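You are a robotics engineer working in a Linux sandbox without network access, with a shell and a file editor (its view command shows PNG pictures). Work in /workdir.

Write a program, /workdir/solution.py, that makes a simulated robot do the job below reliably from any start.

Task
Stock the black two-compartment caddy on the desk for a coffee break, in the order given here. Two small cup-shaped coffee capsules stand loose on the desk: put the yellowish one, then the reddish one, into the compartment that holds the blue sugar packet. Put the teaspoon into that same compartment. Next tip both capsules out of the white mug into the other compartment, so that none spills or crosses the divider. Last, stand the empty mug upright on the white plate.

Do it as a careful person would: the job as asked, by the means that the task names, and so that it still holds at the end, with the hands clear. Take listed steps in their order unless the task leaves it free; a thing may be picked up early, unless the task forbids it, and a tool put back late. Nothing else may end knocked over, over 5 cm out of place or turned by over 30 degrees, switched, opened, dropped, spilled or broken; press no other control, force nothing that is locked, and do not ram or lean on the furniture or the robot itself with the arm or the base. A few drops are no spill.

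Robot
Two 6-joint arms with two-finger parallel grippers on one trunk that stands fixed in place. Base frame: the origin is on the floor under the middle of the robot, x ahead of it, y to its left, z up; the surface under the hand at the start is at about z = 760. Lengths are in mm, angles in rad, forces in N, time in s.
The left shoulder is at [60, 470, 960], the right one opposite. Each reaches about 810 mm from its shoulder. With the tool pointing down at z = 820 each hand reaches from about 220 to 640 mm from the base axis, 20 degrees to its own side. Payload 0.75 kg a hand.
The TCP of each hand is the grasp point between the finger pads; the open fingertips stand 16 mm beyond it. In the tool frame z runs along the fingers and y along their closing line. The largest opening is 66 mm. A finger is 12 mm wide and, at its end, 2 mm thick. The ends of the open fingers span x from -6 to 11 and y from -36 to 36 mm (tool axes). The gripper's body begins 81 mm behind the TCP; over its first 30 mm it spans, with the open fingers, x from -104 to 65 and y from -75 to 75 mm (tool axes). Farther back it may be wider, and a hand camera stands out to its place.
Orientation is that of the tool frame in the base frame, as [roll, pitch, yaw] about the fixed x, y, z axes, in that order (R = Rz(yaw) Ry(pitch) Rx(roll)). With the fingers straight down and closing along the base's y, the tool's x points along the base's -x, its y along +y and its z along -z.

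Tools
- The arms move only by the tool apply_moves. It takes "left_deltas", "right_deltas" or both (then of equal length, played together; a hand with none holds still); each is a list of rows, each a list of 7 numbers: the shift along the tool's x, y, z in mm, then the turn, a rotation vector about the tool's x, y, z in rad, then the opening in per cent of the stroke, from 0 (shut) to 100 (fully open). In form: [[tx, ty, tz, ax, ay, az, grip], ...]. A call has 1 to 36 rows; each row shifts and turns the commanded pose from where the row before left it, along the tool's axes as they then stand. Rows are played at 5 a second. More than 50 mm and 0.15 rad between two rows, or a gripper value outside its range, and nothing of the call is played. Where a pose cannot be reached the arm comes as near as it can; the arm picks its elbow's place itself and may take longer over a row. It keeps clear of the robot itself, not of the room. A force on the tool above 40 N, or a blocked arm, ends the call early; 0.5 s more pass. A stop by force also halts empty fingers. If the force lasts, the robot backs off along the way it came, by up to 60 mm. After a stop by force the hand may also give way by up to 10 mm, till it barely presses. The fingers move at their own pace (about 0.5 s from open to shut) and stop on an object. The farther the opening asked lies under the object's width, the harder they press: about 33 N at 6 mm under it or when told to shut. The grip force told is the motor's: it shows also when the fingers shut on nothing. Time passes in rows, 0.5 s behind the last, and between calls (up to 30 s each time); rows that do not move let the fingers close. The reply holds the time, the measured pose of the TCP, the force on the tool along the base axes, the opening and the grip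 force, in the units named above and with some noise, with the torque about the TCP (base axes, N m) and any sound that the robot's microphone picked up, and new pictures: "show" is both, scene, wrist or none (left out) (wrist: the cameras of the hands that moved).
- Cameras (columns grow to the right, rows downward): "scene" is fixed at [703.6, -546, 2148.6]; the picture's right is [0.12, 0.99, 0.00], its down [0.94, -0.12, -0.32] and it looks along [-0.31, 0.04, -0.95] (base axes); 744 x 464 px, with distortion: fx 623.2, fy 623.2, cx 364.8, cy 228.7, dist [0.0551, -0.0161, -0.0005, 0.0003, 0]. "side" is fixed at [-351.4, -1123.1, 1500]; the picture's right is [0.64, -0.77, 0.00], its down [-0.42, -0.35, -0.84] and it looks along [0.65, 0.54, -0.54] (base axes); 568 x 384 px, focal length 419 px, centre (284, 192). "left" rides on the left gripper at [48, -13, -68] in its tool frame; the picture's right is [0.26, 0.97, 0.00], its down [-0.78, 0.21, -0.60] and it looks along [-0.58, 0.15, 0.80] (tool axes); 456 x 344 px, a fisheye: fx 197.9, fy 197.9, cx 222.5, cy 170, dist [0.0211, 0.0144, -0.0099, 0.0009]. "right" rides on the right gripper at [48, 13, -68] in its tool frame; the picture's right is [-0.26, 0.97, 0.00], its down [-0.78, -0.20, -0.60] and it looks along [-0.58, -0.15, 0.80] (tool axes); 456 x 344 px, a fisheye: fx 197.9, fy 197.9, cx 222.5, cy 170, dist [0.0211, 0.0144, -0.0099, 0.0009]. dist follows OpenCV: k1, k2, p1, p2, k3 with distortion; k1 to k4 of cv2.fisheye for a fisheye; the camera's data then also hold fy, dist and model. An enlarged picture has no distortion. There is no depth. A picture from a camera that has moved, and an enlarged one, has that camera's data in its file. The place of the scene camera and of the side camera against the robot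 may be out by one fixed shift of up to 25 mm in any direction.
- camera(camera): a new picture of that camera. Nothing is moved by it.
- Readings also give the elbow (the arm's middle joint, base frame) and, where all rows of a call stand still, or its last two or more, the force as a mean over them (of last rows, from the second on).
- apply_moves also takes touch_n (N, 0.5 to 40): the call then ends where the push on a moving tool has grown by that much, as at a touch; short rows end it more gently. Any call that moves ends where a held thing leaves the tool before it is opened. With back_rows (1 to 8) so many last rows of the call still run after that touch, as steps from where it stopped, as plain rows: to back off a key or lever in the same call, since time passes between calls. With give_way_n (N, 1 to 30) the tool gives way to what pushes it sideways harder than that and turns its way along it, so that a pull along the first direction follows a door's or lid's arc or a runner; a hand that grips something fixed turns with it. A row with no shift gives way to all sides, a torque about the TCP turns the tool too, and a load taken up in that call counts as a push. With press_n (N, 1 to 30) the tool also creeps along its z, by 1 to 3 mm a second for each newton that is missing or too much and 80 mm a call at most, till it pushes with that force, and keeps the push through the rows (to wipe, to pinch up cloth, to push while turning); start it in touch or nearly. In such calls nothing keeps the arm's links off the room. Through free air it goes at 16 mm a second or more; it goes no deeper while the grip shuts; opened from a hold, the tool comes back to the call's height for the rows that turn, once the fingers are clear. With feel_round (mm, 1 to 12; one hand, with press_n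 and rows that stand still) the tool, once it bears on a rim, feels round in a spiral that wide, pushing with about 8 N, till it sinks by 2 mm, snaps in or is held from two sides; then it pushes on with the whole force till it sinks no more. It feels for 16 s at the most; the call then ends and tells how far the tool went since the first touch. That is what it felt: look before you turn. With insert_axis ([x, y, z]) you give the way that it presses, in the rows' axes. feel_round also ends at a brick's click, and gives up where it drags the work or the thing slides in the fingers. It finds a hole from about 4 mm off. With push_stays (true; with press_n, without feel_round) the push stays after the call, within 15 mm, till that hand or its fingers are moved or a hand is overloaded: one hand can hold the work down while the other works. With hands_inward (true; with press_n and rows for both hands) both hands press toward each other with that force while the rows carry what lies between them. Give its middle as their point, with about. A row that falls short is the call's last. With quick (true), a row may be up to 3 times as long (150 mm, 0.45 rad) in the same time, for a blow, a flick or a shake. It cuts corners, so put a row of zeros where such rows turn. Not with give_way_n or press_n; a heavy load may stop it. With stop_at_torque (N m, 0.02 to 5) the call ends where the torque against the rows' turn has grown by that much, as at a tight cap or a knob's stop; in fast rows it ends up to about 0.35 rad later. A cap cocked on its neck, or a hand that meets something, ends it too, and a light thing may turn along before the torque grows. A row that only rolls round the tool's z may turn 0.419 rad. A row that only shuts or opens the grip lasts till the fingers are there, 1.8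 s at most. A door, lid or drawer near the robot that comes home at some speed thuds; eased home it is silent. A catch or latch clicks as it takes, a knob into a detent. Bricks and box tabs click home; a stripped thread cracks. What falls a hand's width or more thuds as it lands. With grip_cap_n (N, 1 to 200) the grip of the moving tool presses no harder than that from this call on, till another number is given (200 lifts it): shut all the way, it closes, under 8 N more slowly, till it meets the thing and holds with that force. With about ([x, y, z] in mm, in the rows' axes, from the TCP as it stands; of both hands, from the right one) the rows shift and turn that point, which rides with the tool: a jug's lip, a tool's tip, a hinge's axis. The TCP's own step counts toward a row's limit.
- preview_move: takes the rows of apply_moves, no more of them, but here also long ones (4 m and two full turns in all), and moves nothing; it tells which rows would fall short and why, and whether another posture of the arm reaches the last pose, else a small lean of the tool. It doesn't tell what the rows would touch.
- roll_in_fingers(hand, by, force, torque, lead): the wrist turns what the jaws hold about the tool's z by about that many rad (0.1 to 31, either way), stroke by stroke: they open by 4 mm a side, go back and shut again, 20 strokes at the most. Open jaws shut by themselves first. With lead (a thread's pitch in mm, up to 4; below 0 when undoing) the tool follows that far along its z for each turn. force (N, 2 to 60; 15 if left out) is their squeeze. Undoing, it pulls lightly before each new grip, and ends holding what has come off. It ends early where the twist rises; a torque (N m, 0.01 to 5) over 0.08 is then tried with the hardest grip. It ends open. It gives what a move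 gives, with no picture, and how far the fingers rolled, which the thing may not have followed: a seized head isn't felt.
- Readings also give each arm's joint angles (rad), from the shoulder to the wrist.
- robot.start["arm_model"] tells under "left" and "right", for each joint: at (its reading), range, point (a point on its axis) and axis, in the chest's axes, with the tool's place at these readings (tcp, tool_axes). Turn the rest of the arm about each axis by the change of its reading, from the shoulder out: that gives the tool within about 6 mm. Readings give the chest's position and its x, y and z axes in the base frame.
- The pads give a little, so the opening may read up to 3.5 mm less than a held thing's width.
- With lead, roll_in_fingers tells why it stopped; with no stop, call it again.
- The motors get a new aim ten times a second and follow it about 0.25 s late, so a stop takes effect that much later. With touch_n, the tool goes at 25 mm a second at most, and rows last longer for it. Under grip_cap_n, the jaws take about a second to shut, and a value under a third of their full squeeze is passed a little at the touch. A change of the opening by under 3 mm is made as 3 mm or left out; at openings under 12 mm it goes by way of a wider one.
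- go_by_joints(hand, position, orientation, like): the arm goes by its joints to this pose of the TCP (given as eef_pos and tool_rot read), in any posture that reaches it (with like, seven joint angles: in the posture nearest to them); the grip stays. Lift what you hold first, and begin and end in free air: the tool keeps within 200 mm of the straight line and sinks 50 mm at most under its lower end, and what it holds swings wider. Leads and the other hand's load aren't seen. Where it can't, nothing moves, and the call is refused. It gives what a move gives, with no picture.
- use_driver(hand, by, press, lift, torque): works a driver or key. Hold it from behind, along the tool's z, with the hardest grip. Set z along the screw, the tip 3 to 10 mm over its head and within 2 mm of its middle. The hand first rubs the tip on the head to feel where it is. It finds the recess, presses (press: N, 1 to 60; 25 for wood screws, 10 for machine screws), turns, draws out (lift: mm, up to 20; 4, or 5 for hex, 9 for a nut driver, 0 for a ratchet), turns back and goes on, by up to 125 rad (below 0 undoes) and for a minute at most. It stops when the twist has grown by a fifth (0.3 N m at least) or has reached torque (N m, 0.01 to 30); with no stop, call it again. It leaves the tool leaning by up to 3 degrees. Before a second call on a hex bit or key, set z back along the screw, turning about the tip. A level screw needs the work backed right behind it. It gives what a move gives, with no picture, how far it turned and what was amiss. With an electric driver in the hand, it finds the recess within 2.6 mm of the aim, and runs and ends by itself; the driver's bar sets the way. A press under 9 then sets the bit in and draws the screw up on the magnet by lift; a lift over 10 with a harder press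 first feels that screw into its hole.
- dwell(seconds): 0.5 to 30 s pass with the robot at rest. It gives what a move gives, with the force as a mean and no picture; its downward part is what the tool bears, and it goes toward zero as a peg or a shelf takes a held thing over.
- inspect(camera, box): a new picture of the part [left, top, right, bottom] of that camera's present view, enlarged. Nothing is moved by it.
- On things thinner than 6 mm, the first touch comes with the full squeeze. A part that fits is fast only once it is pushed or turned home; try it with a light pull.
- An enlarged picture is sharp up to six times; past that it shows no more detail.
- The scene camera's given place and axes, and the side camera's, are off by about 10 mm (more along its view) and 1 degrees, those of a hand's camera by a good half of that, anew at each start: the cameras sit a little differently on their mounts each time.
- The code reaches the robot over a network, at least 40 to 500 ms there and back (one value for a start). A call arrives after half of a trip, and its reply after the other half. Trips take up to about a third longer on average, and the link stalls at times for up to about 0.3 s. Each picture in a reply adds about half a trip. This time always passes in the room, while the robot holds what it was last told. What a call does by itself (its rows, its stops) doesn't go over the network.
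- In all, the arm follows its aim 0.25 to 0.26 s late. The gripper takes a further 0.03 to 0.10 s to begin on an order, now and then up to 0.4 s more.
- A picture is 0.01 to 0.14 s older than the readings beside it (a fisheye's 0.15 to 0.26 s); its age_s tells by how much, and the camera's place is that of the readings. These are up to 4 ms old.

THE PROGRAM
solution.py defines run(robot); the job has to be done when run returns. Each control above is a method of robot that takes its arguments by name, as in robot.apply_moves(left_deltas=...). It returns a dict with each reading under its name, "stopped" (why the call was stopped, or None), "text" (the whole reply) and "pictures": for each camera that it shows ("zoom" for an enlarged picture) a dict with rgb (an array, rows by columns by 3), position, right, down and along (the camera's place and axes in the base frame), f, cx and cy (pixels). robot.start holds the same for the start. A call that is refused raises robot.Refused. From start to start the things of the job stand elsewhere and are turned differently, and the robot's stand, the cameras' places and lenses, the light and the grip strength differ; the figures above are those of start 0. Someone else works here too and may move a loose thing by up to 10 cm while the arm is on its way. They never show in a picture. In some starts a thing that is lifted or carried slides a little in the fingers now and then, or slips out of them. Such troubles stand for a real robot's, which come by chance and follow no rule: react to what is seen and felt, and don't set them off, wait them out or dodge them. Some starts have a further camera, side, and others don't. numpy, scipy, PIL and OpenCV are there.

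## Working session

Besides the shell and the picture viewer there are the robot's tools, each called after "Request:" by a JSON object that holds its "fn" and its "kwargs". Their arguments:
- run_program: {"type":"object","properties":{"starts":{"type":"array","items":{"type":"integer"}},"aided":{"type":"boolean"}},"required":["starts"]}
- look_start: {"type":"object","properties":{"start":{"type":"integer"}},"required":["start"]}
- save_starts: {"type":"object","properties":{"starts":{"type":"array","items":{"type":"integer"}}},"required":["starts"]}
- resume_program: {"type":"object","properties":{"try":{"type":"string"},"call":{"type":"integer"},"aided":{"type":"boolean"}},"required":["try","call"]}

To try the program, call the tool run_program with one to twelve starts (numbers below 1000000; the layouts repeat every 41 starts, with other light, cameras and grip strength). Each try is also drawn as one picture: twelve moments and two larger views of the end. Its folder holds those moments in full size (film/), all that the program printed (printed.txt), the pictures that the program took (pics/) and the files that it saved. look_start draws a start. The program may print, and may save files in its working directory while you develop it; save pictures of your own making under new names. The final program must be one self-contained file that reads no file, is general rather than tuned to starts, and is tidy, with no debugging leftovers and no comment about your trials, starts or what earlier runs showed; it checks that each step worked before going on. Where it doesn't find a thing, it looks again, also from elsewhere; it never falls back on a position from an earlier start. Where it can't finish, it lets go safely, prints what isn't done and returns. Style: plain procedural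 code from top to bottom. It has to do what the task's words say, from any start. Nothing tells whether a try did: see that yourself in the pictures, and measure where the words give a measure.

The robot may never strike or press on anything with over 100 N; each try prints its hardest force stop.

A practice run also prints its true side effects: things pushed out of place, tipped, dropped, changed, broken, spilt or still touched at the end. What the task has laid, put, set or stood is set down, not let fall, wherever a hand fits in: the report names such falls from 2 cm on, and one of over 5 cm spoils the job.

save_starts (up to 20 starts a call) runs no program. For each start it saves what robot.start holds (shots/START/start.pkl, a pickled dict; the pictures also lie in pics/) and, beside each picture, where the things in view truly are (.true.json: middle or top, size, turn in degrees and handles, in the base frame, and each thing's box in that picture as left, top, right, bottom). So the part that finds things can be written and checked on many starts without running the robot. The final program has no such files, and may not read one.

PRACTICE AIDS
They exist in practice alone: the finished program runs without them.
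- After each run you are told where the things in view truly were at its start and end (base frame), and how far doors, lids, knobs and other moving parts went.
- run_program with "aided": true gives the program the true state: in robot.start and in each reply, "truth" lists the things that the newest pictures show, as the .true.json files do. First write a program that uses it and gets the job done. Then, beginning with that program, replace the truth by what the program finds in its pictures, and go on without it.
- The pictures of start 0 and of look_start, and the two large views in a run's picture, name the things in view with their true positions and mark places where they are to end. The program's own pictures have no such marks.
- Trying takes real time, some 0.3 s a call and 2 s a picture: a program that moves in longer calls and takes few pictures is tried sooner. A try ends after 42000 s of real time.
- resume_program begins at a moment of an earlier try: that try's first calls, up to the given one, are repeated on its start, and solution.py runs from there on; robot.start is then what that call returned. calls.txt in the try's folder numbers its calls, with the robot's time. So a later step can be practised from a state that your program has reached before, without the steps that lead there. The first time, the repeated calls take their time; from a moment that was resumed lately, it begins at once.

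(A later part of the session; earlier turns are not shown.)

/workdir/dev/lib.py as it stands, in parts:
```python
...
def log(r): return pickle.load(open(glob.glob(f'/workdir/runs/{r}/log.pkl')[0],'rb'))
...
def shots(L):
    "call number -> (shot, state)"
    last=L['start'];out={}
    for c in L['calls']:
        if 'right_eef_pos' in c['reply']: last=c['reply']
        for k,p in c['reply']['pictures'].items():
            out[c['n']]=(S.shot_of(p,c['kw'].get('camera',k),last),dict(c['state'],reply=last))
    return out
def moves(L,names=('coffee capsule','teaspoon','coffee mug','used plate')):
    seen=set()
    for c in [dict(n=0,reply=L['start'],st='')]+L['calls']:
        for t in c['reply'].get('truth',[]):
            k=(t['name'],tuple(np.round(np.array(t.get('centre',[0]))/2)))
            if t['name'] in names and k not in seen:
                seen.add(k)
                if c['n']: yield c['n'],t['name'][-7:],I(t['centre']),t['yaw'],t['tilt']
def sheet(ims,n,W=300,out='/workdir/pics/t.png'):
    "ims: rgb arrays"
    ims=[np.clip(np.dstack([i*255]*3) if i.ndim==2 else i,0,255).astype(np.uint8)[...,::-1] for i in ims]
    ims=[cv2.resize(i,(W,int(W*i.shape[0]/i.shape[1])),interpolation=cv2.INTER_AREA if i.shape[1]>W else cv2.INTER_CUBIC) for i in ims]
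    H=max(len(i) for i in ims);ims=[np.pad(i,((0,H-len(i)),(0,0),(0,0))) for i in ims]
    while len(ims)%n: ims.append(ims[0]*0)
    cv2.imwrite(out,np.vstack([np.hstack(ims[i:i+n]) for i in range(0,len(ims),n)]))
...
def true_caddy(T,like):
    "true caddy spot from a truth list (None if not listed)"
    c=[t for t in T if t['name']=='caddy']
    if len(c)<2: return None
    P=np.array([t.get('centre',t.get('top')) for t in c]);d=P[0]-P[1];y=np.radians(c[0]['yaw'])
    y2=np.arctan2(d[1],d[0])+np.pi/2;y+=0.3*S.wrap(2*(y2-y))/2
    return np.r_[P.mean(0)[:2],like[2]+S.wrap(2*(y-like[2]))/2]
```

```bash
cd /workdir && cat dev/lg.sh dev/lib.py dev/wrap.py dev/ed.py dev/mk_resume.py build.sh
```

```text
#!/bin/sh
# lg.sh run from to : log lines of calls from..to
awk -v a=$2 -v b=$3 '/^[0-9]/{n=$1} n>=a&&n<=b' /workdir/runs/$1/log.txt | grep -v '^ *File\|^ *~\|^Trace\|calibrate<\|<calib' | cut -c1-170 | sed 's/travel</T /;s/shift_of</S /;s/array//g;s/, /,/g;s/spot_small/ss/;s/find_large/fl/;s/  */ /g' | tr -d "'"
from common import *
import sol as S,time
def log(r): return pickle.load(open(glob.glob(f'/workdir/runs/{r}/log.pkl')[0],'rb'))
def I(a): return np.round(a).astype(int).tolist()
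def jac(h,q):
    p,R,_=S.forward(h,q);P,RR,_=S.forward(h,q+1e-5*np.eye(6))
    return np.r_[(P-p).T/1e-2,Rot.from_matrix(RR@R.T).as_rotvec().T/1e-5]
def shots(L):
    "call number -> (shot, state)"
    last=L['start'];out={}
    for c in L['calls']:
        if 'right_eef_pos' in c['reply']: last=c['reply']
        for k,p in c['reply']['pictures'].items():
            out[c['n']]=(S.shot_of(p,c['kw'].get('camera',k),last),dict(c['state'],reply=last))
    return out
def moves(L,names=('coffee capsule','teaspoon','coffee mug','used plate')):
    seen=set()
    for c in [dict(n=0,reply=L['start'],st='')]+L['calls']:
        for t in c['reply'].get('truth',[]):
            k=(t['name'],tuple(np.round(np.array(t.get('centre',[0]))/2)))
            if t['name'] in names and k not in seen:
                seen.add(k)
                if c['n']: yield c['n'],t['name'][-7:],I(t['centre']),t['yaw'],t['tilt']
def sheet(ims,n,W=300,out='/workdir/pics/t.png'):
    "ims: rgb arrays"
    ims=[np.clip(np.dstack([i*255]*3) if i.ndim==2 else i,0,255).astype(np.uint8)[...,::-1] for i in ims]
    ims=[cv2.resize(i,(W,int(W*i.shape[0]/i.shape[1])),interpolation=cv2.INTER_AREA if i.shape[1]>W else cv2.INTER_CUBIC) for i in ims]
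    H=max(len(i) for i in ims);ims=[np.pad(i,((0,H-len(i)),(0,0),(0,0))) for i in ims]
    while len(ims)%n: ims.append(ims[0]*0)
    cv2.imwrite(out,np.vstack([np.hstack(ims[i:i+n]) for i in range(0,len(ims),n)]))
def world_at(L,n,sh=None):
    "the world as it was when call n was made"
    sh=sh or shots(L);w=dict(L['calls'][n-1]['state'],tipped=False)
    w['reply']=([L['start']]+[c['reply'] for c in L['calls'][:n-1] if 'right_eef_pos' in c['reply']])[-1]
    k=[c['n'] for c in L['calls'][:n] if c['st'][0]=='survey'][-1]
    S.map_clutter(w,S.corrected(sh[k][0],w['errors']))
    for m in S.SMALL:
        if m in w['spots']: S.erase_clutter(w,m)
    return w
def true_caddy(T,like):
    "true caddy spot from a truth list (None if not listed)"
    c=[t for t in T if t['name']=='caddy']
    if len(c)<2: return None
    P=np.array([t.get('centre',t.get('top')) for t in c]);d=P[0]-P[1];y=np.radians(c[0]['yaw'])
    y2=np.arctan2(d[1],d[0])+np.pi/2;y+=0.3*S.wrap(2*(y2-y))/2
    return np.r_[P.mean(0)[:2],like[2]+S.wrap(2*(y-like[2]))/2]


# ======== development logging ========
import pickle, inspect as _insp, traceback, copy, sys as _sys
np.set_printoptions(precision=2, suppress=True, linewidth=220)
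_LOG = dict(calls=[], shots=[]); _F = open('log.txt', 'w'); _W = {}
def _say(*a): print(*a, file=_F, flush=True)
def _I(a): return np.round(a).astype(int).tolist()
def _state():
    w = _W.get('w', {}); return copy.deepcopy({k: w[k] for k in ('errors', 'spots', 'arms', 'sugar', 'hands', 'doubted') if k in w})
class _Spy:
    def __init__(s, r): s.r = r; s.start = r.start; s.Refused = r.Refused; s.n = 0
    def __getattr__(s, k):
        def f(**kw):
            st = []; fr = _sys._getframe(1)
            while fr:
                if 'world' in fr.f_locals: _W['w'] = fr.f_locals['world']; st.append(fr.f_code.co_name)
                fr = fr.f_back
            r = getattr(s.r, k)(**kw); s.n += 1; w = _W['w']
            st = [x for x in st if not x.startswith(('follow', 'run', 'snap', '_', 'look', 'advance', 'attempt'))][:2]
            _LOG['calls'].append(dict(n=s.n, k=k, st=st, kw={a: b for a, b in kw.items() if 'deltas' not in a}, reply=r, state=_state()))
            o = '%d %s' % (s.n, '<'.join(st))
            for h in SHOULDER:
                if h + '_deltas' in kw:
                    p, R, _ = forward(h, read_joints(r, h) + w['errors'][h][:6])
                    o += ' %s t%.0f rows%d at%s gap%.1f/%.0fN F%s' % (h[0], r['time'], len(kw[h + '_deltas']), _I(local(w['spots'].get('caddy', np.zeros(3)), p)), r[h + '_finger_gap'], r[h + '_gripper_force'], _I(r[h + '_wrist_force']))
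            for a in r:
                if 'sound' in a or 'heard' in a: o += ' [%s: %s]' % (a, r[a])
            if r['stopped']: o += ' STOP ' + r['stopped']
            _say(o)
            return r
        return f
def _trace(name, show):
    old = globals().get(name)
    if old is None: return
    def _new(*a, **k):
        r = old(*a, **k)
        try: _say('   ', name, show(r, *a))
        except Exception as e: _say('   ', name, 'showfail', e)
        return r
    globals()[name] = _new
for _n in ('plan_capsule_grasp', 'plan_spoon_grasp', 'plan_capsule_release', 'plan_spoon_release', 'plan_mug_grasp', 'plan_pour', 'plan_stand'):
    _trace(_n, lambda r, w, *a: 'cost %.2f slack %.0f %s %s' % (r['cost'], r['slack'], _I(local(w['spots']['caddy'], r['tcp'])) if 'tcp' in r else '', r.get('values', r.get('fall', ''))))
for _h in HANDLING.values():
    for _k in ('grasp', 'release'): _h[_k] = globals()[_h[_k].__name__]
_P = lambda w, p: _I(local(w['spots']['caddy'], np.r_[p[:2], 0])[:2])
_trace('spot_small', lambda r, w, cam, name, c, h, st, *a: '%s %s %s %s' % (name[:3], cam['source'][0], st, [(round(s, 2), *_P(w, p)) for s, p in r if s > .25]))
_trace('calibrate', lambda r, w, *a: [(np.degrees(e[:6]), e[6:9], np.degrees(e[9:])) for e in (w['errors'][h] for h in w['hands'])] + [round(agreement(w, s, 'caddy'), 2) for s in r])
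_trace('find_large', lambda r, w, s, n: (s['source'], n, r) + ((round(agreement(w, s, n), 2), _P(w, w['spots'][n]), round(w['spots'][n][2] * 57.3)) if n in w['spots'] and 'caddy' in w['spots'] else ()))
_trace('mug_has_slid', lambda r, w, h: (r, _I(local(w['spots']['mug'], w['arms'][h]['grasp'][0]))) if w['arms'][h]['holds'] == 'mug' else '')
def _tinit(s, t): _say('    TROUBLE', t[:90])
Trouble.__init__ = _tinit
_run = run
def run(robot):
    try: _run(_Spy(robot))
    except Exception: _say(traceback.format_exc()); print(traceback.format_exc()[-400:])
    finally:
        _LOG.update(start=robot.start, end=_state()); pickle.dump(_LOG, open('log.pkl', 'wb'))
import glob
def sub(*pairs):
    for a,b in pairs:
        hits=[p for p in sorted(glob.glob('/workdir/src/*.py'))+['/workdir/dev/wrap.py'] if a in open(p).read()]
        assert len(hits)==1,(hits,a)
        s=open(hits[0]).read();assert s.count(a)==1,a
        open(hits[0],'w').write(s.replace(a,b))
def func(name,text):
    "replace a top-level function"
    import re
    for p in glob.glob('/workdir/src/*.py'):
        s=open(p).read();m=re.search(r'^def %s\(.*?(?=\n\n\n|\n*\Z)'%name,s,re.S|re.M)
        if m: open(p,'w').write((s[:m.start()]+text.strip('\n')+s[m.end():]) if text else s[:m.start()-3]+s[m.end():]);return
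    raise KeyError(name)
"mk_resume.py RUN CALL STEP: solution.py that goes on after CALL of RUN with step number STEP (4 = tip_out)"
from lib import *
import base64,os
r,n,k=sys.argv[1],int(sys.argv[2]),int(sys.argv[3])
os.system('/workdir/build.sh')
L=log(r);w=dict(L['calls'][n]['state'])
s=open('/workdir/solution.py').read()
s=s.replace('    for done, (_, *step) in enumerate(steps):','    import base64;world.update(pickle.loads(base64.b64decode(%r)));map_clutter(world,look(world,"scene"));steps=steps[%d:]\n    for done, (_, *step) in enumerate(steps):'%(base64.b64encode(pickle.dumps(w)),k))
open('/workdir/solution.py','w').write(s)
#!/bin/sh
# ./build.sh        -> dev/sol.py and a logging solution.py;  ./build.sh final -> plain solution.py
cd /workdir; cat src/[0-9]*.py > dev/sol.py
if [ "$1" = final ]; then cp dev/sol.py solution.py; else cat dev/sol.py dev/wrap.py > solution.py; fi
python3 -m py_compile solution.py
```

```bash
cd /workdir && cat src/25_small.py; cd dev; ./lg.sh 029_start135 58 122
```

```text
# ---------------------------------------------------------------- the small things

CAPSULE = [np.vstack([ring(17, 0, 12), ring(17, 2, 12)]), np.vstack([ring(14.5, 2, 12), ring(11.5, 27, 12)])]
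LID_UP = [part * [1, 1, -1] + [0, 0, 27] for part in CAPSULE]
LYING = [part @ turn(1, 1.78).T + [-13, 0, 16.6] for part in       # the body, then the pale ends and the band on top
         CAPSULE + [xyz(-13, [-8, 8, 8, -8], [z0, z0, z1, z1]) for z0, z1 in ((0, 6), (22, 26), (11, 18))]]
SPOON = [np.vstack([ring(1, 10, 12) * [23, 14, 1] + [46, 0, 0], [46, 0, 0]]),
         np.vstack([oblong(8, 24, -2.5, 2.5, 12), oblong(-70, -52, -5, 5, 2)])]
SMALL = {"yellow capsule": CAPSULE, "red capsule": CAPSULE, "teaspoon": SPOON}
TINT = {"yellow capsule": -1, "red capsule": 1}


def silhouette(view, parts):
    """Mask of the top view's cells that the parts cover."""
    return sample(covered(view["cam"], parts), project(view["cam"], view["points"])) > 0.5


def large_parts(world, names=tuple(SHAPES)):
    return [placed(world["spots"][name], part) for name in names for part in SHAPES[name]]


def compartment(world, points):
    """1 for places in the sugar's compartment, -1 for those in the other, 0 elsewhere."""
    u, v, _ = np.moveaxis(local(world["spots"]["caddy"], points), -1, 0)
    return np.sign(v * world["sugar"][1]) * ((np.abs(u) < 160) & (np.abs(np.abs(v) - 60) < 51))


def stowed(world, name):
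    return name in world["spots"] and compartment(world, world["spots"][name]) == 1


def above_floor(view, value, inside):
    """By how much a value of each cell inside the caddy exceeds that of the floor and the walls round it."""
    value = np.where(inside, value, np.median(value[inside]) if inside.any() else 0)
    skip = round(6 / view["step"])
    return inside * (value - cv2.resize(ndimage.median_filter(value[::skip, ::skip], 13), value.shape[::-1]))


def spot_small(world, cam, name, centre, half, step, count=4):
    """Likely places of the spoon or a capsule (yellow, red or, in the caddy, teal) within `half` of `centre`, on the desk
    or in the caddy, best first: [(score, spot)]. A capsule has a yaw only if it lies on its side."""
    size = 110 if name == "teaspoon" else 60
    view = top_view(cam, centre, np.add(half, size), 10, step)
    caddy, mouth = large_parts(world, ["caddy"]), placed(world["spots"]["caddy"], rounded(172, 122, 30, CADDY_RIM))
    desk = ~ndimage.binary_dilation(silhouette(view, large_parts(world, ["caddy", "plate"])), iterations=round(5 / step))
    inside = silhouette(view, [mouth]) & ~silhouette(view, caddy[2:]) & (view["seen"] > 0)
    lighter = above_floor(view, np.log(view["rgb"].max(-1) + 6), inside)
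    pale = view["pale"] * desk + ramp(lighter, 0.1, 0.35)
    image = np.maximum(pale, view["unlike"] * desk)
    view["seen"] = view["seen"] * (desk | inside)
    tint = view["tint"] * ramp(np.abs(view["tint"]), 0.1, 0.25) * (1 - view["blue"]) * desk
    tint += above_floor(view, view["tint"], inside) * pale
    teal = np.maximum(above_floor(view, view["greener"], inside) - 0.06, 0.025 * pale)      # a lid shows no colour
    tint = np.clip(TINT[name] * tint if name in TINT else teal, -0.5, 0.5)

    def masks(shape, yaw):
        parts = [sketch(view, [part @ turn(2, yaw).T], centre, size) for part in shape]
        whole = parts[0] | parts[1]
        return parts, whole, share(view, image, surround(view, whole, 2 + step, 8 + step), 0.2)

    def spoon(parts, _, outside):
        bowl = share(view, image + ramp(-lighter, 0.1, 0.3), parts[0], 0.3)
        return np.sqrt(np.abs(bowl * share(view, image, parts[1], 0.3))) - 1.5 * outside

    def upright(parts, whole, outside):
        rows, cols = np.indices(whole.shape) - np.reshape(ndimage.center_of_mass(whole), (2, 1, 1))
        sector = np.floor(np.arctan2(rows, cols) * 3 / np.pi) % 6
        pale_all_round = np.min([share(view, pale, whole & (sector == i), 0.3) for i in range(6)], 0)
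        tinted = share(view, tint, surround(view, ~whole, 4, 99), 0)
        steep = parts[0].sum() / whole.sum()        # from the side, the coloured band shows in place of the pale top
        filled = share(view, image, whole & ~surround(view, ~whole, 5 + step, 99))
        return (filled - outside) * ramp(pale_all_round, 0, 0.45 * steep) * ramp(tinted, 0, 0.045)

    def lying(parts, whole, outside):
        ends = np.minimum(share(view, pale, parts[2], 0.3), share(view, pale, parts[3], 0.3))
        return (share(view, image, whole) - outside) * ramp(ends, 0, 0.7) * ramp(share(view, tint, parts[4], 0), 0, 0.2)

    turns = np.radians(np.arange(4, 361, 4))
    poses = ([(spoon, SPOON, yaw, 1.15) for yaw in turns] if name == "teaspoon" else
             [(upright, CAPSULE, 0, 1), (upright, LID_UP, 0, 0.85)] + [(lying, LYING, yaw, 0.9) for yaw in turns[::3]])
    score, facing = np.full(image.shape, -1.0), np.zeros(image.shape)
    for match, shape, yaw, weight in poses:
        new = weight * match(*masks(shape, yaw))
        facing[new > score] = yaw
        score = np.maximum(score, new)
    score *= near(view, centre, half) & (~inside | (compartment(world, view["points"]) != 0))
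    found = []
    for _ in range(count):
        found.append(best_place(view, score, facing.flat[np.argmax(score)]))
        score[near(view, found[-1][1], size / 3)] = 0
    return found


def spot_sugar(world, cam):
    """Place of the blue packet in the caddy's frame, or None."""
    view = top_view(cam, world["spots"]["caddy"], 230, CADDY_RIM, 3)
    at = local(world["spots"]["caddy"], view["points"])
    blue = view["blue"] * view["seen"] * np.all(np.abs(at[..., :2]) < [175, 125], -1)
    patches, count = ndimage.label(blue > 0.5)
    largest = max((patches == i + 1 for i in range(count)), key=np.sum, default=patches > 0)
    return at[largest].mean(0) if largest.sum() * view["step"] ** 2 > 600 else None


def map_clutter(world, cam):
    """Note what else stands on the desk. Narrow things count as low; broad bright ones count as tall,
    and so does the back of the desk where the picture doesn't show it."""
    view = top_view(cam, world["spots"]["caddy"], 800, 0, 4)
    ours = ndimage.binary_dilation(silhouette(view, large_parts(world)), iterations=4)
    back = local(world["spots"]["caddy"], view["points"])[..., 0]
    unknown = (sample(lens_mask(cam), project(cam, view["points"])) < 1) & (back > 120)
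    other = ndimage.binary_opening((view["unlike"] * (1 - view["dark"]) * view["seen"] > 0.7) & ~ours & (back > -150))
    solid = ndimage.binary_fill_holes(other | ndimage.binary_dilation(unknown, iterations=4))
    patches, count = ndimage.label(other & (ndimage.distance_transform_edt(solid) * view["step"] > 40))
    bright = [i for i in range(1, count + 1) if np.percentile(view["light"][patches == i], 75) > 0.35]
    tall = other & (ndimage.distance_transform_edt(~np.isin(patches, bright)) * view["step"] < 60)
    tall = ndimage.binary_dilation(tall, iterations=4) | unknown & ~ndimage.binary_dilation(ours, iterations=12)
    world["clutter"] = dict(view=view, layers=[(other, 50), (tall, 350)])


def erase_clutter(world, name):
    """Take a small thing of the job out of the clutter."""
    clutter = world["clutter"]
    mask = silhouette(clutter["view"], [placed(world["spots"][name], part) for part in SMALL[name]])
    keep = ~ndimage.binary_dilation(mask, iterations=4)
    clutter["layers"] = [(layer & keep, height) for layer, height in clutter["layers"]]

58 sharpen<search
 ss red r 1.0 [(0.87,-7,64)]
59 T park r t136 rows23 at[-413,-306,384] gap65.9/0N F[-5,-10,12]
60 survey<overview
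 fl (scene,caddy,True,1.0,[0,0],-50)
 fl (scene,plate,True,1.0,[-107,-380],0)
 fl (scene,mug,True,0.99,[-140,-221],130)
 ss tea s 2.5 [(0.94,-2,355),(0.54,153,71),(0.51,-48,56),(0.5,127,103)]
61 sharpen<search
 ss tea s 1.0 [(0.9,-3,353)]
 plan_spoon_grasp cost 0.54 slack 30 [-24,363,22] [ 0.62 0.1 -0.32 0.32 -14.35]
62 T hover r t150 rows32 at[-52,353,84] gap65.9/0N F[-25,0,1]
 mug_has_slid 
63 S hover
 ss tea r 2.5 [(0.84,-10,353)]
 ss tea r 1.0 [(0.9,-10,353)]
 plan_spoon_grasp cost 0.50 slack 30 [-31,362,22] [ 0.62 0.1 -0.32 0.32 -14.35]
64 reach<take r t154 rows4 at[-46,362,58] gap29.9/0N F[-25,0,4]
65 S take
 ss tea r 2.5 []
 ss tea r 2.5 [(0.5,39,429),(0.32,80,399)]
 ss tea r 1.0 [(0.58,44,428)]
 TROUBLE the teaspoon is no longer where it was
66 withdraw<travel r t158 rows4 at[-52,354,77] gap29.9/0N F[27,0,-7]
67 T park r t166 rows32 at[-417,-306,378] gap65.9/0N F[7,9,-11]
68 survey<overview
 fl (scene,caddy,True,1.0,[0,0],-50)
 fl (scene,plate,True,1.0,[-107,-380],0)
 fl (scene,mug,True,1.0,[-140,-221],130)
 ss tea s 2.5 [(0.87,55,428),(0.54,157,72),(0.52,-48,56),(0.5,129,101)]
69 sharpen<search
 ss tea s 1.0 [(0.8,55,428)]
70 sharpen<search
 ss tea s 1.0 [(0.38,152,59)]
71 sharpen<search
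 ss tea s 1.0 [(0.43,-32,55)]
72 sharpen<search
 ss tea s 1.0 [(0.51,135,102)]
 plan_spoon_grasp cost 2.85 slack 4 [29,434,23] [ 0.18 0.37 -0.48 0.7 -17.96]
73 T hover r t186 rows35 at[-15,413,84] gap65.9/0N F[-21,1,6]
 mug_has_slid 
74 S hover
 ss tea r 2.5 [(0.67,48,424)]
 ss tea r 1.0 [(0.73,48,425)]
 plan_spoon_grasp cost 2.72 slack 7 [23,433,23] [ 0.18 0.37 -0.48 0.7 -17.96]
75 reach<take r t190 rows5 at[-2,416,47] gap29.9/0N F[-24,-2,6]
76 S take
 ss tea r 2.5 [(0.54,43,426)]
 ss tea r 1.0 [(0.59,45,426)]
 plan_spoon_grasp cost 2.64 slack 8 [19,434,23] [ 0.18 0.37 -0.48 0.7 -17.96]
77 reach<take r t194 rows6 at[17,436,23] gap29.9/0N F[-31,2,8]
78 lower<touch_desk r t195 rows3 at[18,437,23] gap29.9/0N F[-28,1,11]
79 lower<touch_desk r t196 rows2 at[18,435,23] gap29.2/0N F[14,2,-5]
80 set_fingers<take r t198 rows4 at[21,431,22] gap14.0/0N F[22,0,-7]
81 lower<touch_desk r t199 rows3 at[19,433,18] gap14.0/0N F[-2,-1,6]
82 lower<touch_desk r t201 rows2 at[21,436,18] gap14.0/0N F[-30,0,12]
83 lower<touch_desk r t202 rows2 at[19,433,16] gap13.7/0N F[29,0,-8]
84 set_fingers<take r t204 rows4 at[18,432,16] gap0.0/18N F[22,1,-7]
 TROUBLE the fingers missed the teaspoon
85 set_fingers<travel r t205 rows4 at[18,434,20] gap19.4/0N F[26,1,-5]
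86 set_fingers<travel r t207 rows4 at[18,434,20] gap19.4/0N F[26,0,-5]
87 withdraw<travel r t209 rows7 at[-18,409,70] gap20.2/0N F[26,0,-9]
88 T park r t217 rows34 at[-415,-305,385] gap65.9/0N F[-4,-8,6]
89 survey<overview
 fl (scene,caddy,True,1.0,[0,0],-50)
 fl (scene,plate,True,1.0,[-107,-380],0)
 fl (scene,mug,True,1.0,[-140,-221],130)
 ss tea s 2.5 [(0.77,56,433),(0.53,153,71),(0.52,127,103),(0.51,-48,56)]
90 sharpen<search
 ss tea s 1.0 [(0.79,58,432)]
91 sharpen<search
 ss tea s 1.0 [(0.39,153,59)]
92 sharpen<search
 ss tea s 1.0 [(0.51,134,102)]
93 sharpen<search
 ss tea s 1.0 [(0.43,-32,55)]
 plan_spoon_grasp cost 3.22 slack -0 [28,441,23] [ 0.23 0.4 -0.5 0.7 -22.46]
94 T hover r t237 rows34 at[-15,414,71] gap65.9/0N F[-20,0,6]
 mug_has_slid 
95 S hover
 ss tea r 2.5 [(0.57,42,436)]
 ss tea r 1.0 [(0.62,45,433)]
 plan_spoon_grasp cost 2.73 slack 9 [15,442,23] [ 0.23 0.4 -0.5 0.7 -22.46]
96 T hover r t240 rows2 at[-28,412,62] gap65.9/0N F[24,0,-10]
 mug_has_slid 
97 S hover
 ss tea r 2.5 [(0.53,52,427)]
 ss tea r 1.0 [(0.57,52,427)]
 plan_spoon_grasp cost 2.76 slack 8 [23,435,23] [ 0.23 0.4 -0.5 0.7 -22.46]
98 T hover r t245 rows7 at[-17,407,76] gap65.9/0N F[3,1,6]
 mug_has_slid 
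99 S hover
 ss tea r 2.5 [(0.58,49,430)]
 ss tea r 1.0 [(0.63,51,429)]
 plan_spoon_grasp cost 2.80 slack 7 [22,437,23] [ 0.23 0.4 -0.5 0.7 -22.46]
100 reach<take r t249 rows4 at[-5,419,49] gap29.9/0N F[-24,0,6]
101 S take
 ss tea r 2.5 [(0.5,53,427)]
 ss tea r 1.0 [(0.55,52,427)]
 plan_spoon_grasp cost 2.75 slack 8 [22,436,23] [ 0.23 0.4 -0.5 0.7 -22.46]
102 reach<take r t253 rows7 at[22,436,23] gap29.9/0N F[-30,0,6]
103 lower<touch_desk r t254 rows3 at[22,438,23] gap29.9/0N F[-26,0,11]
104 lower<touch_desk r t256 rows2 at[22,437,22] gap29.2/0N F[30,1,-7]
105 set_fingers<take r t257 rows4 at[22,435,21] gap14.4/0N F[22,0,-6]
106 lower<touch_desk r t259 rows3 at[22,436,18] gap14.4/0N F[9,0,5]
107 lower<touch_desk r t260 rows2 at[21,437,17] gap14.0/0N F[-18,0,8]
108 lower<touch_desk r t261 rows2 at[21,436,17] gap14.0/0N F[28,-1,-8]
109 set_fingers<take r t263 rows4 at[21,436,16] gap0.0/20N F[24,0,-8]
 TROUBLE the fingers missed the teaspoon
110 set_fingers<travel r t265 rows4 at[21,438,19] gap19.4/0N F[-2,1,-3]
111 set_fingers<travel r t266 rows4 at[21,438,19] gap19.4/0N F[-1,0,-2]
112 withdraw<travel r t269 rows7 at[-20,405,64] gap20.2/0N F[24,-1,-9]
113 T park r t277 rows34 at[-416,-307,382] gap65.9/0N F[7,8,-11]
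114 survey<overview
 fl (scene,caddy,True,1.0,[0,0],-50)
 fl (scene,plate,True,1.0,[-107,-380],0)
 fl (scene,mug,True,1.0,[-140,-221],130)
 ss tea s 2.5 [(0.67,68,443),(0.53,157,72),(0.52,-48,56),(0.51,127,103)]
115 sharpen<search
 ss tea s 1.0 [(0.68,66,445)]
116 sharpen<search
 ss tea s 1.0 [(0.38,152,69)]
117 sharpen<search
 ss tea s 1.0 [(0.43,-30,55)]
118 sharpen<search
 ss tea s 1.0 [(0.5,134,102)]
 plan_spoon_grasp cost 14.20 slack -52 [48,448,25] [ -0.68 0.37 -0.47 0.7 -14.54]
 TROUBLE the hand cant get at the teaspoon
119 survey<overview
 fl (scene,caddy,True,1.0,[0,0],-50)
 fl (scene,plate,True,1.0,[-107,-380],0)
 fl (scene,mug,True,1.0,[-140,-221],130)
 ss tea s 2.5 [(0.67,68,443),(0.54,157,72),(0.51,127,103),(0.51,-48,56)]
120 sharpen<search
 ss tea s 1.0 [(0.68,66,445)]
121 sharpen<search
 ss tea s 1.0 [(0.38,154,56)]
122 sharpen<search
 ss tea s 1.0 [(0.51,134,102)]
```

```bash
cd /workdir && ls runs/029_start135/ runs/029_start135/film | head -40; ls runs | tail -15; cd dev; cat > v1.py <<'E'
from lib import *
L=log(sys.argv[1]);sh=shots(L)
ns=[int(a) for a in sys.argv[4:]]
sheet([sh[n][0]['rgb'] for n in ns],int(sys.argv[2]),int(sys.argv[3]))
for m in moves(L): print(m)
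E
python3 v1.py 029_start135 3 456 63 65 68 74 76 101
```

```text
runs/029_start135/:
calls.txt
film
film.png
log.pkl
log.txt
pics
printed.txt
solution.py

runs/029_start135/film:
00_0s.png
01_18s.png
02_42s.png
03_70s.png
04_88s.png
05_111s.png
06_136s.png
07_166s.png
08_196s.png
09_253s.png
10_288s.png
11_333s.png
028_start115
028_start125
028_start65
028_start90
028_start92
029_start123
029_start130
029_start134
029_start135
029_start136
029_start138
029_start142
029_start144
029_start145
029_start146
(26, 'capsule', [493, -550, 774], 64.0, 0)
(28, 'capsule', [503, -550, 839], 68.0, 1)
(29, 'capsule', [405, -724, 920], 93.0, 10)
(31, 'capsule', [402, -727, 810], 94.0, 10)
(32, 'capsule', [402, -724, 807], 94.0, 10)
(33, 'capsule', [403, -724, 779], 94.0, 5)
(34, 'capsule', [403, -725, 777], 94.0, 0)
(46, 'capsule', [543, -669, 774], -88.0, 0)
(48, 'capsule', [557, -636, 835], -90.0, 2)
(49, 'capsule', [454, -766, 926], -139.0, 28)
(51, 'capsule', [454, -767, 812], -139.0, 28)
(52, 'capsule', [452, -765, 806], -139.0, 27)
(53, 'capsule', [459, -763, 782], -146.0, 17)
(54, 'capsule', [460, -765, 777], -146.0, 0)
(64, 'easpoon', [779, -580, 767], -92.0, 13)
(84, 'easpoon', [785, -581, 767], -89.0, 13)
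(109, 'easpoon', [800, -583, 767], -96.0, 13)
```

View /workdir/pics/t.png

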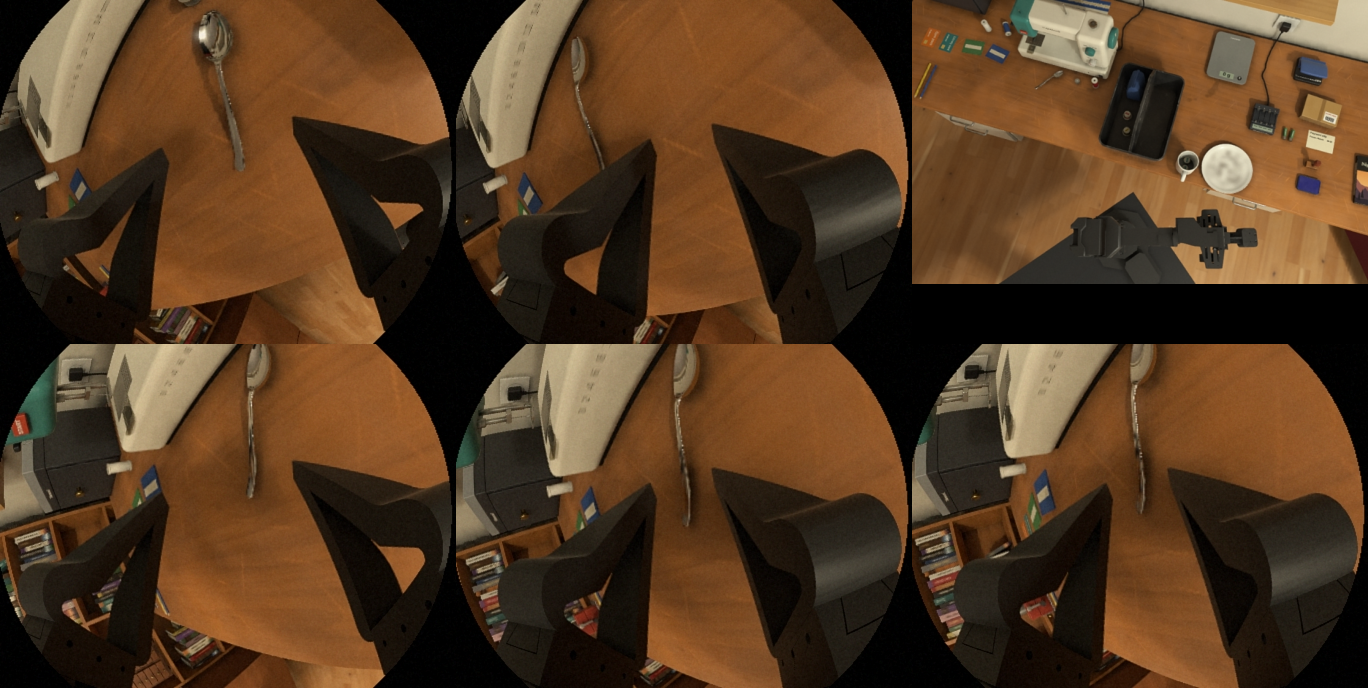

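```bash
cd /workdir/dev; ./lg.sh 029_start138 26 80; python3 v1.py 029_start138 3 456 37
```

```text
26 reach<take r t54 rows7 at[-129,324,23] gap58.0/0N F[3,3,6]
27 set_fingers<take r t56 rows4 at[-129,323,23] gap31.2/9N F[4,5,6]
28 set_fingers<take r t58 rows4 at[-129,323,23] gap31.2/9N F[4,6,6]
29 withdraw<take r t60 rows9 at[-122,328,87] gap31.2/9N F[-1,-2,-11]
 mug_has_slid 
 plan_capsule_release cost 0.49 slack 11 [-71,49,28] [-69.39 41.89 -0.2 0.28 -0.06 0.02]
30 T hover r t65 rows16 at[-71,51,172] gap31.2/9N F[2,1,7]
 mug_has_slid 
31 <genexpr><shift_of
 fl (scene,caddy,True,0.82,[0,0],-4)
32 reach<set_down r t67 rows9 at[-71,49,56] gap31.2/9N F[3,0,8]
33 set_down<stock r t69 rows7 at[-69,50,30] gap31.2/9N F[1,0,0] STOP stopped in row 7 (right hand): the force on the tool passed its limit at 40 N (the readings are f
34 set_down<stock
 TROUBLE the arm was stopped
35 withdraw<travel r t75 rows11 at[-74,51,169] gap31.2/9N F[-1,-1,-11]
36 T park r t81 rows29 at[-348,-190,381] gap31.2/8N F[2,-1,7]
37 survey<overview
 fl (scene,caddy,True,0.83,[0,0],-4)
 fl (scene,plate,True,1.0,[36,-247],-1)
 fl (scene,mug,True,0.74,[-139,-219],176)
 plan_capsule_release cost 0.49 slack 11 [-49,49,28] [-47.47 41.86 -0.2 0.28 -0.06 0. ]
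38 T hover r t89 rows28 at[-46,54,174] gap31.2/10N F[2,1,7]
 mug_has_slid 
39 <genexpr><shift_of
 fl (scene,caddy,True,0.81,[0,0],-4)
40 reach<set_down r t91 rows9 at[-49,49,55] gap31.2/9N F[2,1,6]
41 set_down<stock r t93 rows6 at[-48,49,29] gap31.2/9N F[-1,0,17]
42 set_fingers<set_down r t94 rows4 at[-48,49,29] gap47.3/0N F[-4,1,17]
43 withdraw<set_down r t97 rows11 at[-47,52,168] gap47.3/0N F[0,-1,-11]
44 stock
 ss yel r 2.5 [(0.84,-54,46)]
45 sharpen<search
 ss yel r 1.0 [(0.82,-55,47)]
46 T park r t104 rows25 at[-348,-188,383] gap66.0/0N F[0,-13,10]
47 survey<overview
 fl (scene,caddy,True,0.83,[0,0],-4)
 fl (scene,plate,True,1.0,[36,-247],-1)
 fl (scene,mug,True,0.8,[-139,-219],176)
 ss red s 2.5 [(0.89,19,212),(0.57,83,232),(0.43,82,653),(0.43,131,704)]
48 sharpen<search
 ss red s 1.0 [(0.94,20,214)]
49 sharpen<search
 ss red s 1.0 [(0.71,86,235)]
 plan_capsule_grasp cost 0.10 slack 28 [16,218,23] [2.37 0.22 0. ]
50 T hover r t114 rows33 at[6,234,94] gap66.0/0N F[3,3,6]
 mug_has_slid 
51 S hover
 ss red r 2.5 [(0.96,21,204)]
 ss red r 1.0 [(1.0,21,205)]
 plan_capsule_grasp cost 0.17 slack 21 [17,209,23] [2.37 0.22 0. ]
52 T hover r t116 rows2 at[4,219,89] gap66.0/0N F[16,8,-5]
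 mug_has_slid 
53 S hover
 ss red r 2.5 []
 ss red r 2.5 [(0.69,84,160),(0.39,95,248),(0.28,126,213)]
 ss red r 1.0 [(0.66,87,159)]
 TROUBLE the red capsule is no longer where it was
54 T park r t125 rows34 at[-347,-187,378] gap66.0/0N F[2,10,-10]
55 survey<overview
 fl (scene,caddy,True,0.81,[0,0],-4)
 fl (scene,plate,True,1.0,[36,-247],-1)
 fl (scene,mug,True,0.78,[-139,-219],176)
 ss red s 2.5 [(0.83,99,155),(0.56,83,232),(0.44,82,653),(0.42,131,704)]
56 sharpen<search
 ss red s 1.0 [(0.87,101,157)]
57 sharpen<search
 ss red s 1.0 [(0.7,86,235)]
 plan_capsule_grasp cost 7.73 slack -2 [95,158,23] [-3.14 0.21 0.13]
58 T hover r t136 rows36 at[42,221,165] gap66.0/0N F[4,2,5]
59 T hover r t138 rows4 at[88,177,99] gap65.5/0N F[-3,3,7]
 mug_has_slid 
60 S hover
 ss red r 2.5 [(0.97,93,157)]
 ss red r 1.0 [(0.98,93,156)]
 plan_capsule_grasp cost 9.88 slack -2 [88,157,23] [-3.14 0.21 0.13]
61 reach<take r t140 rows5 at[78,161,60] gap58.0/0N F[3,5,7]
62 S take
 ss red r 2.5 [(0.98,93,156)]
 ss red r 1.0 [(0.99,93,156)]
 plan_capsule_grasp cost 9.88 slack -2 [88,157,23] [-3.14 0.21 0.13]
63 reach<take r t142 rows6 at[94,157,47] gap58.2/0N F[-2,0,4] STOP stopped in row 6 (right hand): the force on the tool passed its limit at 40 N (the readings are fro
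64 reach<take
 TROUBLE the arm was stopped
65 withdraw<travel r t147 rows7 at[86,176,93] gap58.5/0N F[-2,0,-10]
66 T park r t155 rows36 at[-284,-177,381] gap65.5/0N F[-1,10,-12]
67 T park r t156 rows3 at[-345,-191,377] gap65.5/0N F[3,6,-4]
68 survey<overview
 fl (scene,caddy,True,0.76,[0,0],-6)
 fl (scene,plate,True,1.0,[35,-227],-1)
 fl (scene,mug,True,0.75,[-140,-204],176)
 ss red s 2.5 [(0.92,87,177),(0.66,70,253),(0.42,57,672),(0.38,208,717)]
69 sharpen<search
 ss red s 1.0 [(0.95,90,178)]
70 sharpen<search
 ss red s 1.0 [(0.71,72,257)]
 plan_capsule_grasp cost 1.65 slack 4 [81,181,18] [ 2.66 0.87 -0.05]
71 T hover r t168 rows35 at[38,211,75] gap65.5/0N F[3,3,6]
 mug_has_slid 
72 S hover
 ss red r 2.5 [(0.92,85,180)]
 ss red r 1.0 [(0.97,84,179)]
 plan_capsule_grasp cost 1.64 slack 4 [75,183,18] [ 2.66 0.87 -0.05]
73 reach<take r t170 rows5 at[45,193,43] gap58.5/0N F[-12,-4,7]
74 S take
 ss red r 2.5 [(0.96,84,179)]
 ss red r 1.0 [(0.98,85,179)]
 plan_capsule_grasp cost 1.64 slack 4 [76,182,18] [ 2.66 0.87 -0.05]
75 reach<take r t172 rows7 at[75,186,21] gap58.5/0N F[-18,-3,18]
76 reach<take r t173 rows2 at[76,187,21] gap58.5/0N F[-18,1,27]
77 reach<take r t174 rows2 at[76,185,22] gap58.5/0N F[-3,0,7] STOP stopped in row 2 (right hand): the force on the tool passed its limit at 41 N (the readings are fro
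78 reach<take
 TROUBLE the arm was stopped
79 withdraw<travel r t179 rows7 at[39,209,72] gap58.5/0N F[13,4,-11]
80 T park r t187 rows36 at[-360,-180,377] gap65.5/0N F[-1,-12,11]
(27, 'capsule', [290, -230, 774], 119.0, 0)
(29, 'capsule', [297, -225, 838], 119.0, 1)
(30, 'capsule', [329, -504, 928], 148.0, 7)
(32, 'capsule', [328, -507, 813], 148.0, 8)
(33, 'capsule', [329, -507, 786], 149.0, 8)
(35, 'capsule', [326, -504, 925], 148.0, 7)
(36, 'capsule', [31, -709, 1134], -20.0, 11)
(38, 'capsule', [354, -504, 929], 148.0, 9)
(40, 'capsule', [349, -508, 812], 148.0, 8)
(41, 'capsule', [349, -509, 786], 148.0, 8)
(42, 'capsule', [349, -510, 777], 148.0, 0)
(50, 'capsule', [471, -377, 774], -158.0, 0)
(51, 'capsule', [471, -377, 773], -158.0, 0)
(52, 'capsule', [504, -403, 773], -155.0, 0)
(59, 'capsule', [350, -513, 777], 148.0, 0)
(61, 'capsule', [347, -529, 777], 147.0, 0)
(63, 'capsule', [357, -531, 777], 146.0, 0)
(91, 'capsule', [370, -530, 777], 145.0, 0)
(93, 'capsule', [364, -532, 777], 146.0, 0)
(117, 'capsule', [374, -536, 777], 146.0, 0)
```

```bash
cd /workdir/dev; grep -n 'calibrate ' ../runs/029_start138/log.txt | cut -c1-400; python3 v1.py 029_start138 3 456 47 51 53 55 60 62 >/dev/null; python3 - <<'E'
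from lib import *
L=log('029_start138')
for n in (20,31,47,50,55,59,61,68):
    c=L['calls'][n-1];sp=c['state']['spots']['caddy'];t=true_caddy(c['reply'].get('truth',[]),sp);print(n,sp.round(3),None if t is None else t.round(3))
for t in L['start']['truth']: print(t['name'],t.get('centre',t.get('top')),t.get('size'),t.get('yaw'))
E
```

```text
5:2 travel<calibrate r t7 rows18 at[-10, -34, 407] gap66.0/0N F[1, 0, 7]
7:4 travel<calibrate r t10 rows15 at[24, -298, 276] gap66.0/0N F[-6, 10, -1]
9:6 travel<calibrate r t18 rows36 at[-26, -192, 331] gap66.0/0N F[0, -2, -10]
10:7 travel<calibrate r t20 rows6 at[-33, -187, 367] gap66.0/0N F[-1, -1, -9]
12:9 travel<calibrate r t22 rows7 at[26, -305, 265] gap66.0/0N F[-15, 15, -8]
14:11 travel<calibrate r t24 rows4 at[-17, -278, 353] gap66.0/0N F[14, -11, 9]
16:13 travel<calibrate r t26 rows5 at[-44, -231, 316] gap66.0/0N F[9, -10, 6]
18:15 travel<calibrate r t28 rows7 at[52, -99, 411] gap66.0/0N F[-14, 0, -10]
20:    calibrate [(array([ 2.32, -0.53, -0.12, -5.83, -0.26,  2.55]), array([-1.96,  7.23, 10.17]), array([-0.36, -0.24, -0.  ])), 0.81, 1.0, 0.94, 0.99, 0.98, 0.81, 0.75, 0.94]
20 [ 399.3  -555.51   -0.07] [ 395.   -553.     -0.05]
31 [ 399.3  -555.51   -0.07] [ 395.   -553.     -0.05]
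47 [ 399.3  -555.51   -0.07] [ 395.   -553.     -0.05]
50 [ 399.3  -555.51   -0.07] [ 395.   -553.     -0.05]
55 [ 399.3  -555.51   -0.07] [ 395.   -553.     -0.05]
59 [ 399.3  -555.51   -0.07] [ 395.5  -557.     -0.07]
61 [ 399.3  -555.51   -0.07] [ 391.5  -574.     -0.07]
68 [ 399.3  -555.51   -0.07] [ 401.5  -577.     -0.09]
coffee capsule [295.0, -233.0, 773.0] [34.0, 32.0, 27.0] 115.0
caddy [398.0, -495.0, 764.0] [316.0, 99.0] 177.0
coffee capsule [426.0, -340.0, 773.0] [34.0, 32.0, 27.0] -154.0
teaspoon [386.0, -145.0, 767.0] [140.0, 29.0, 14.0] -11.0
coffee mug [226.0, -764.0, 807.0] [116.0, 78.0, 95.0] 177.0
caddy [392.0, -611.0, 764.0] [316.0, 99.0] 177.0
coffee capsule [261.0, -766.0, 780.0] [34.0, 32.0, 27.0] 177.0
coffee capsule [227.0, -764.0, 780.0] [34.0, 32.0, 27.0] 177.0
used plate [416.0, -803.0, 770.0] [200.0, 197.0, 20.0] 0.0
sharpener crank [338.0, 457.0, 801.0] None None
shavings drawer [327.0, 512.0, 780.0] None None
stitch selector [543.0, -313.0, 965.0] None None
blunt pencil [344.0, 381.0, 763.0] [164.0, 7.0, 7.0] 178.0
blunt pencil [342.0, 356.0, 763.0] [164.0, 7.0, 7.0] 176.0
winder spindle [618.0, -314.0, 1033.0] None None
handwheel [614.0, -386.0, 975.0] None None
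```

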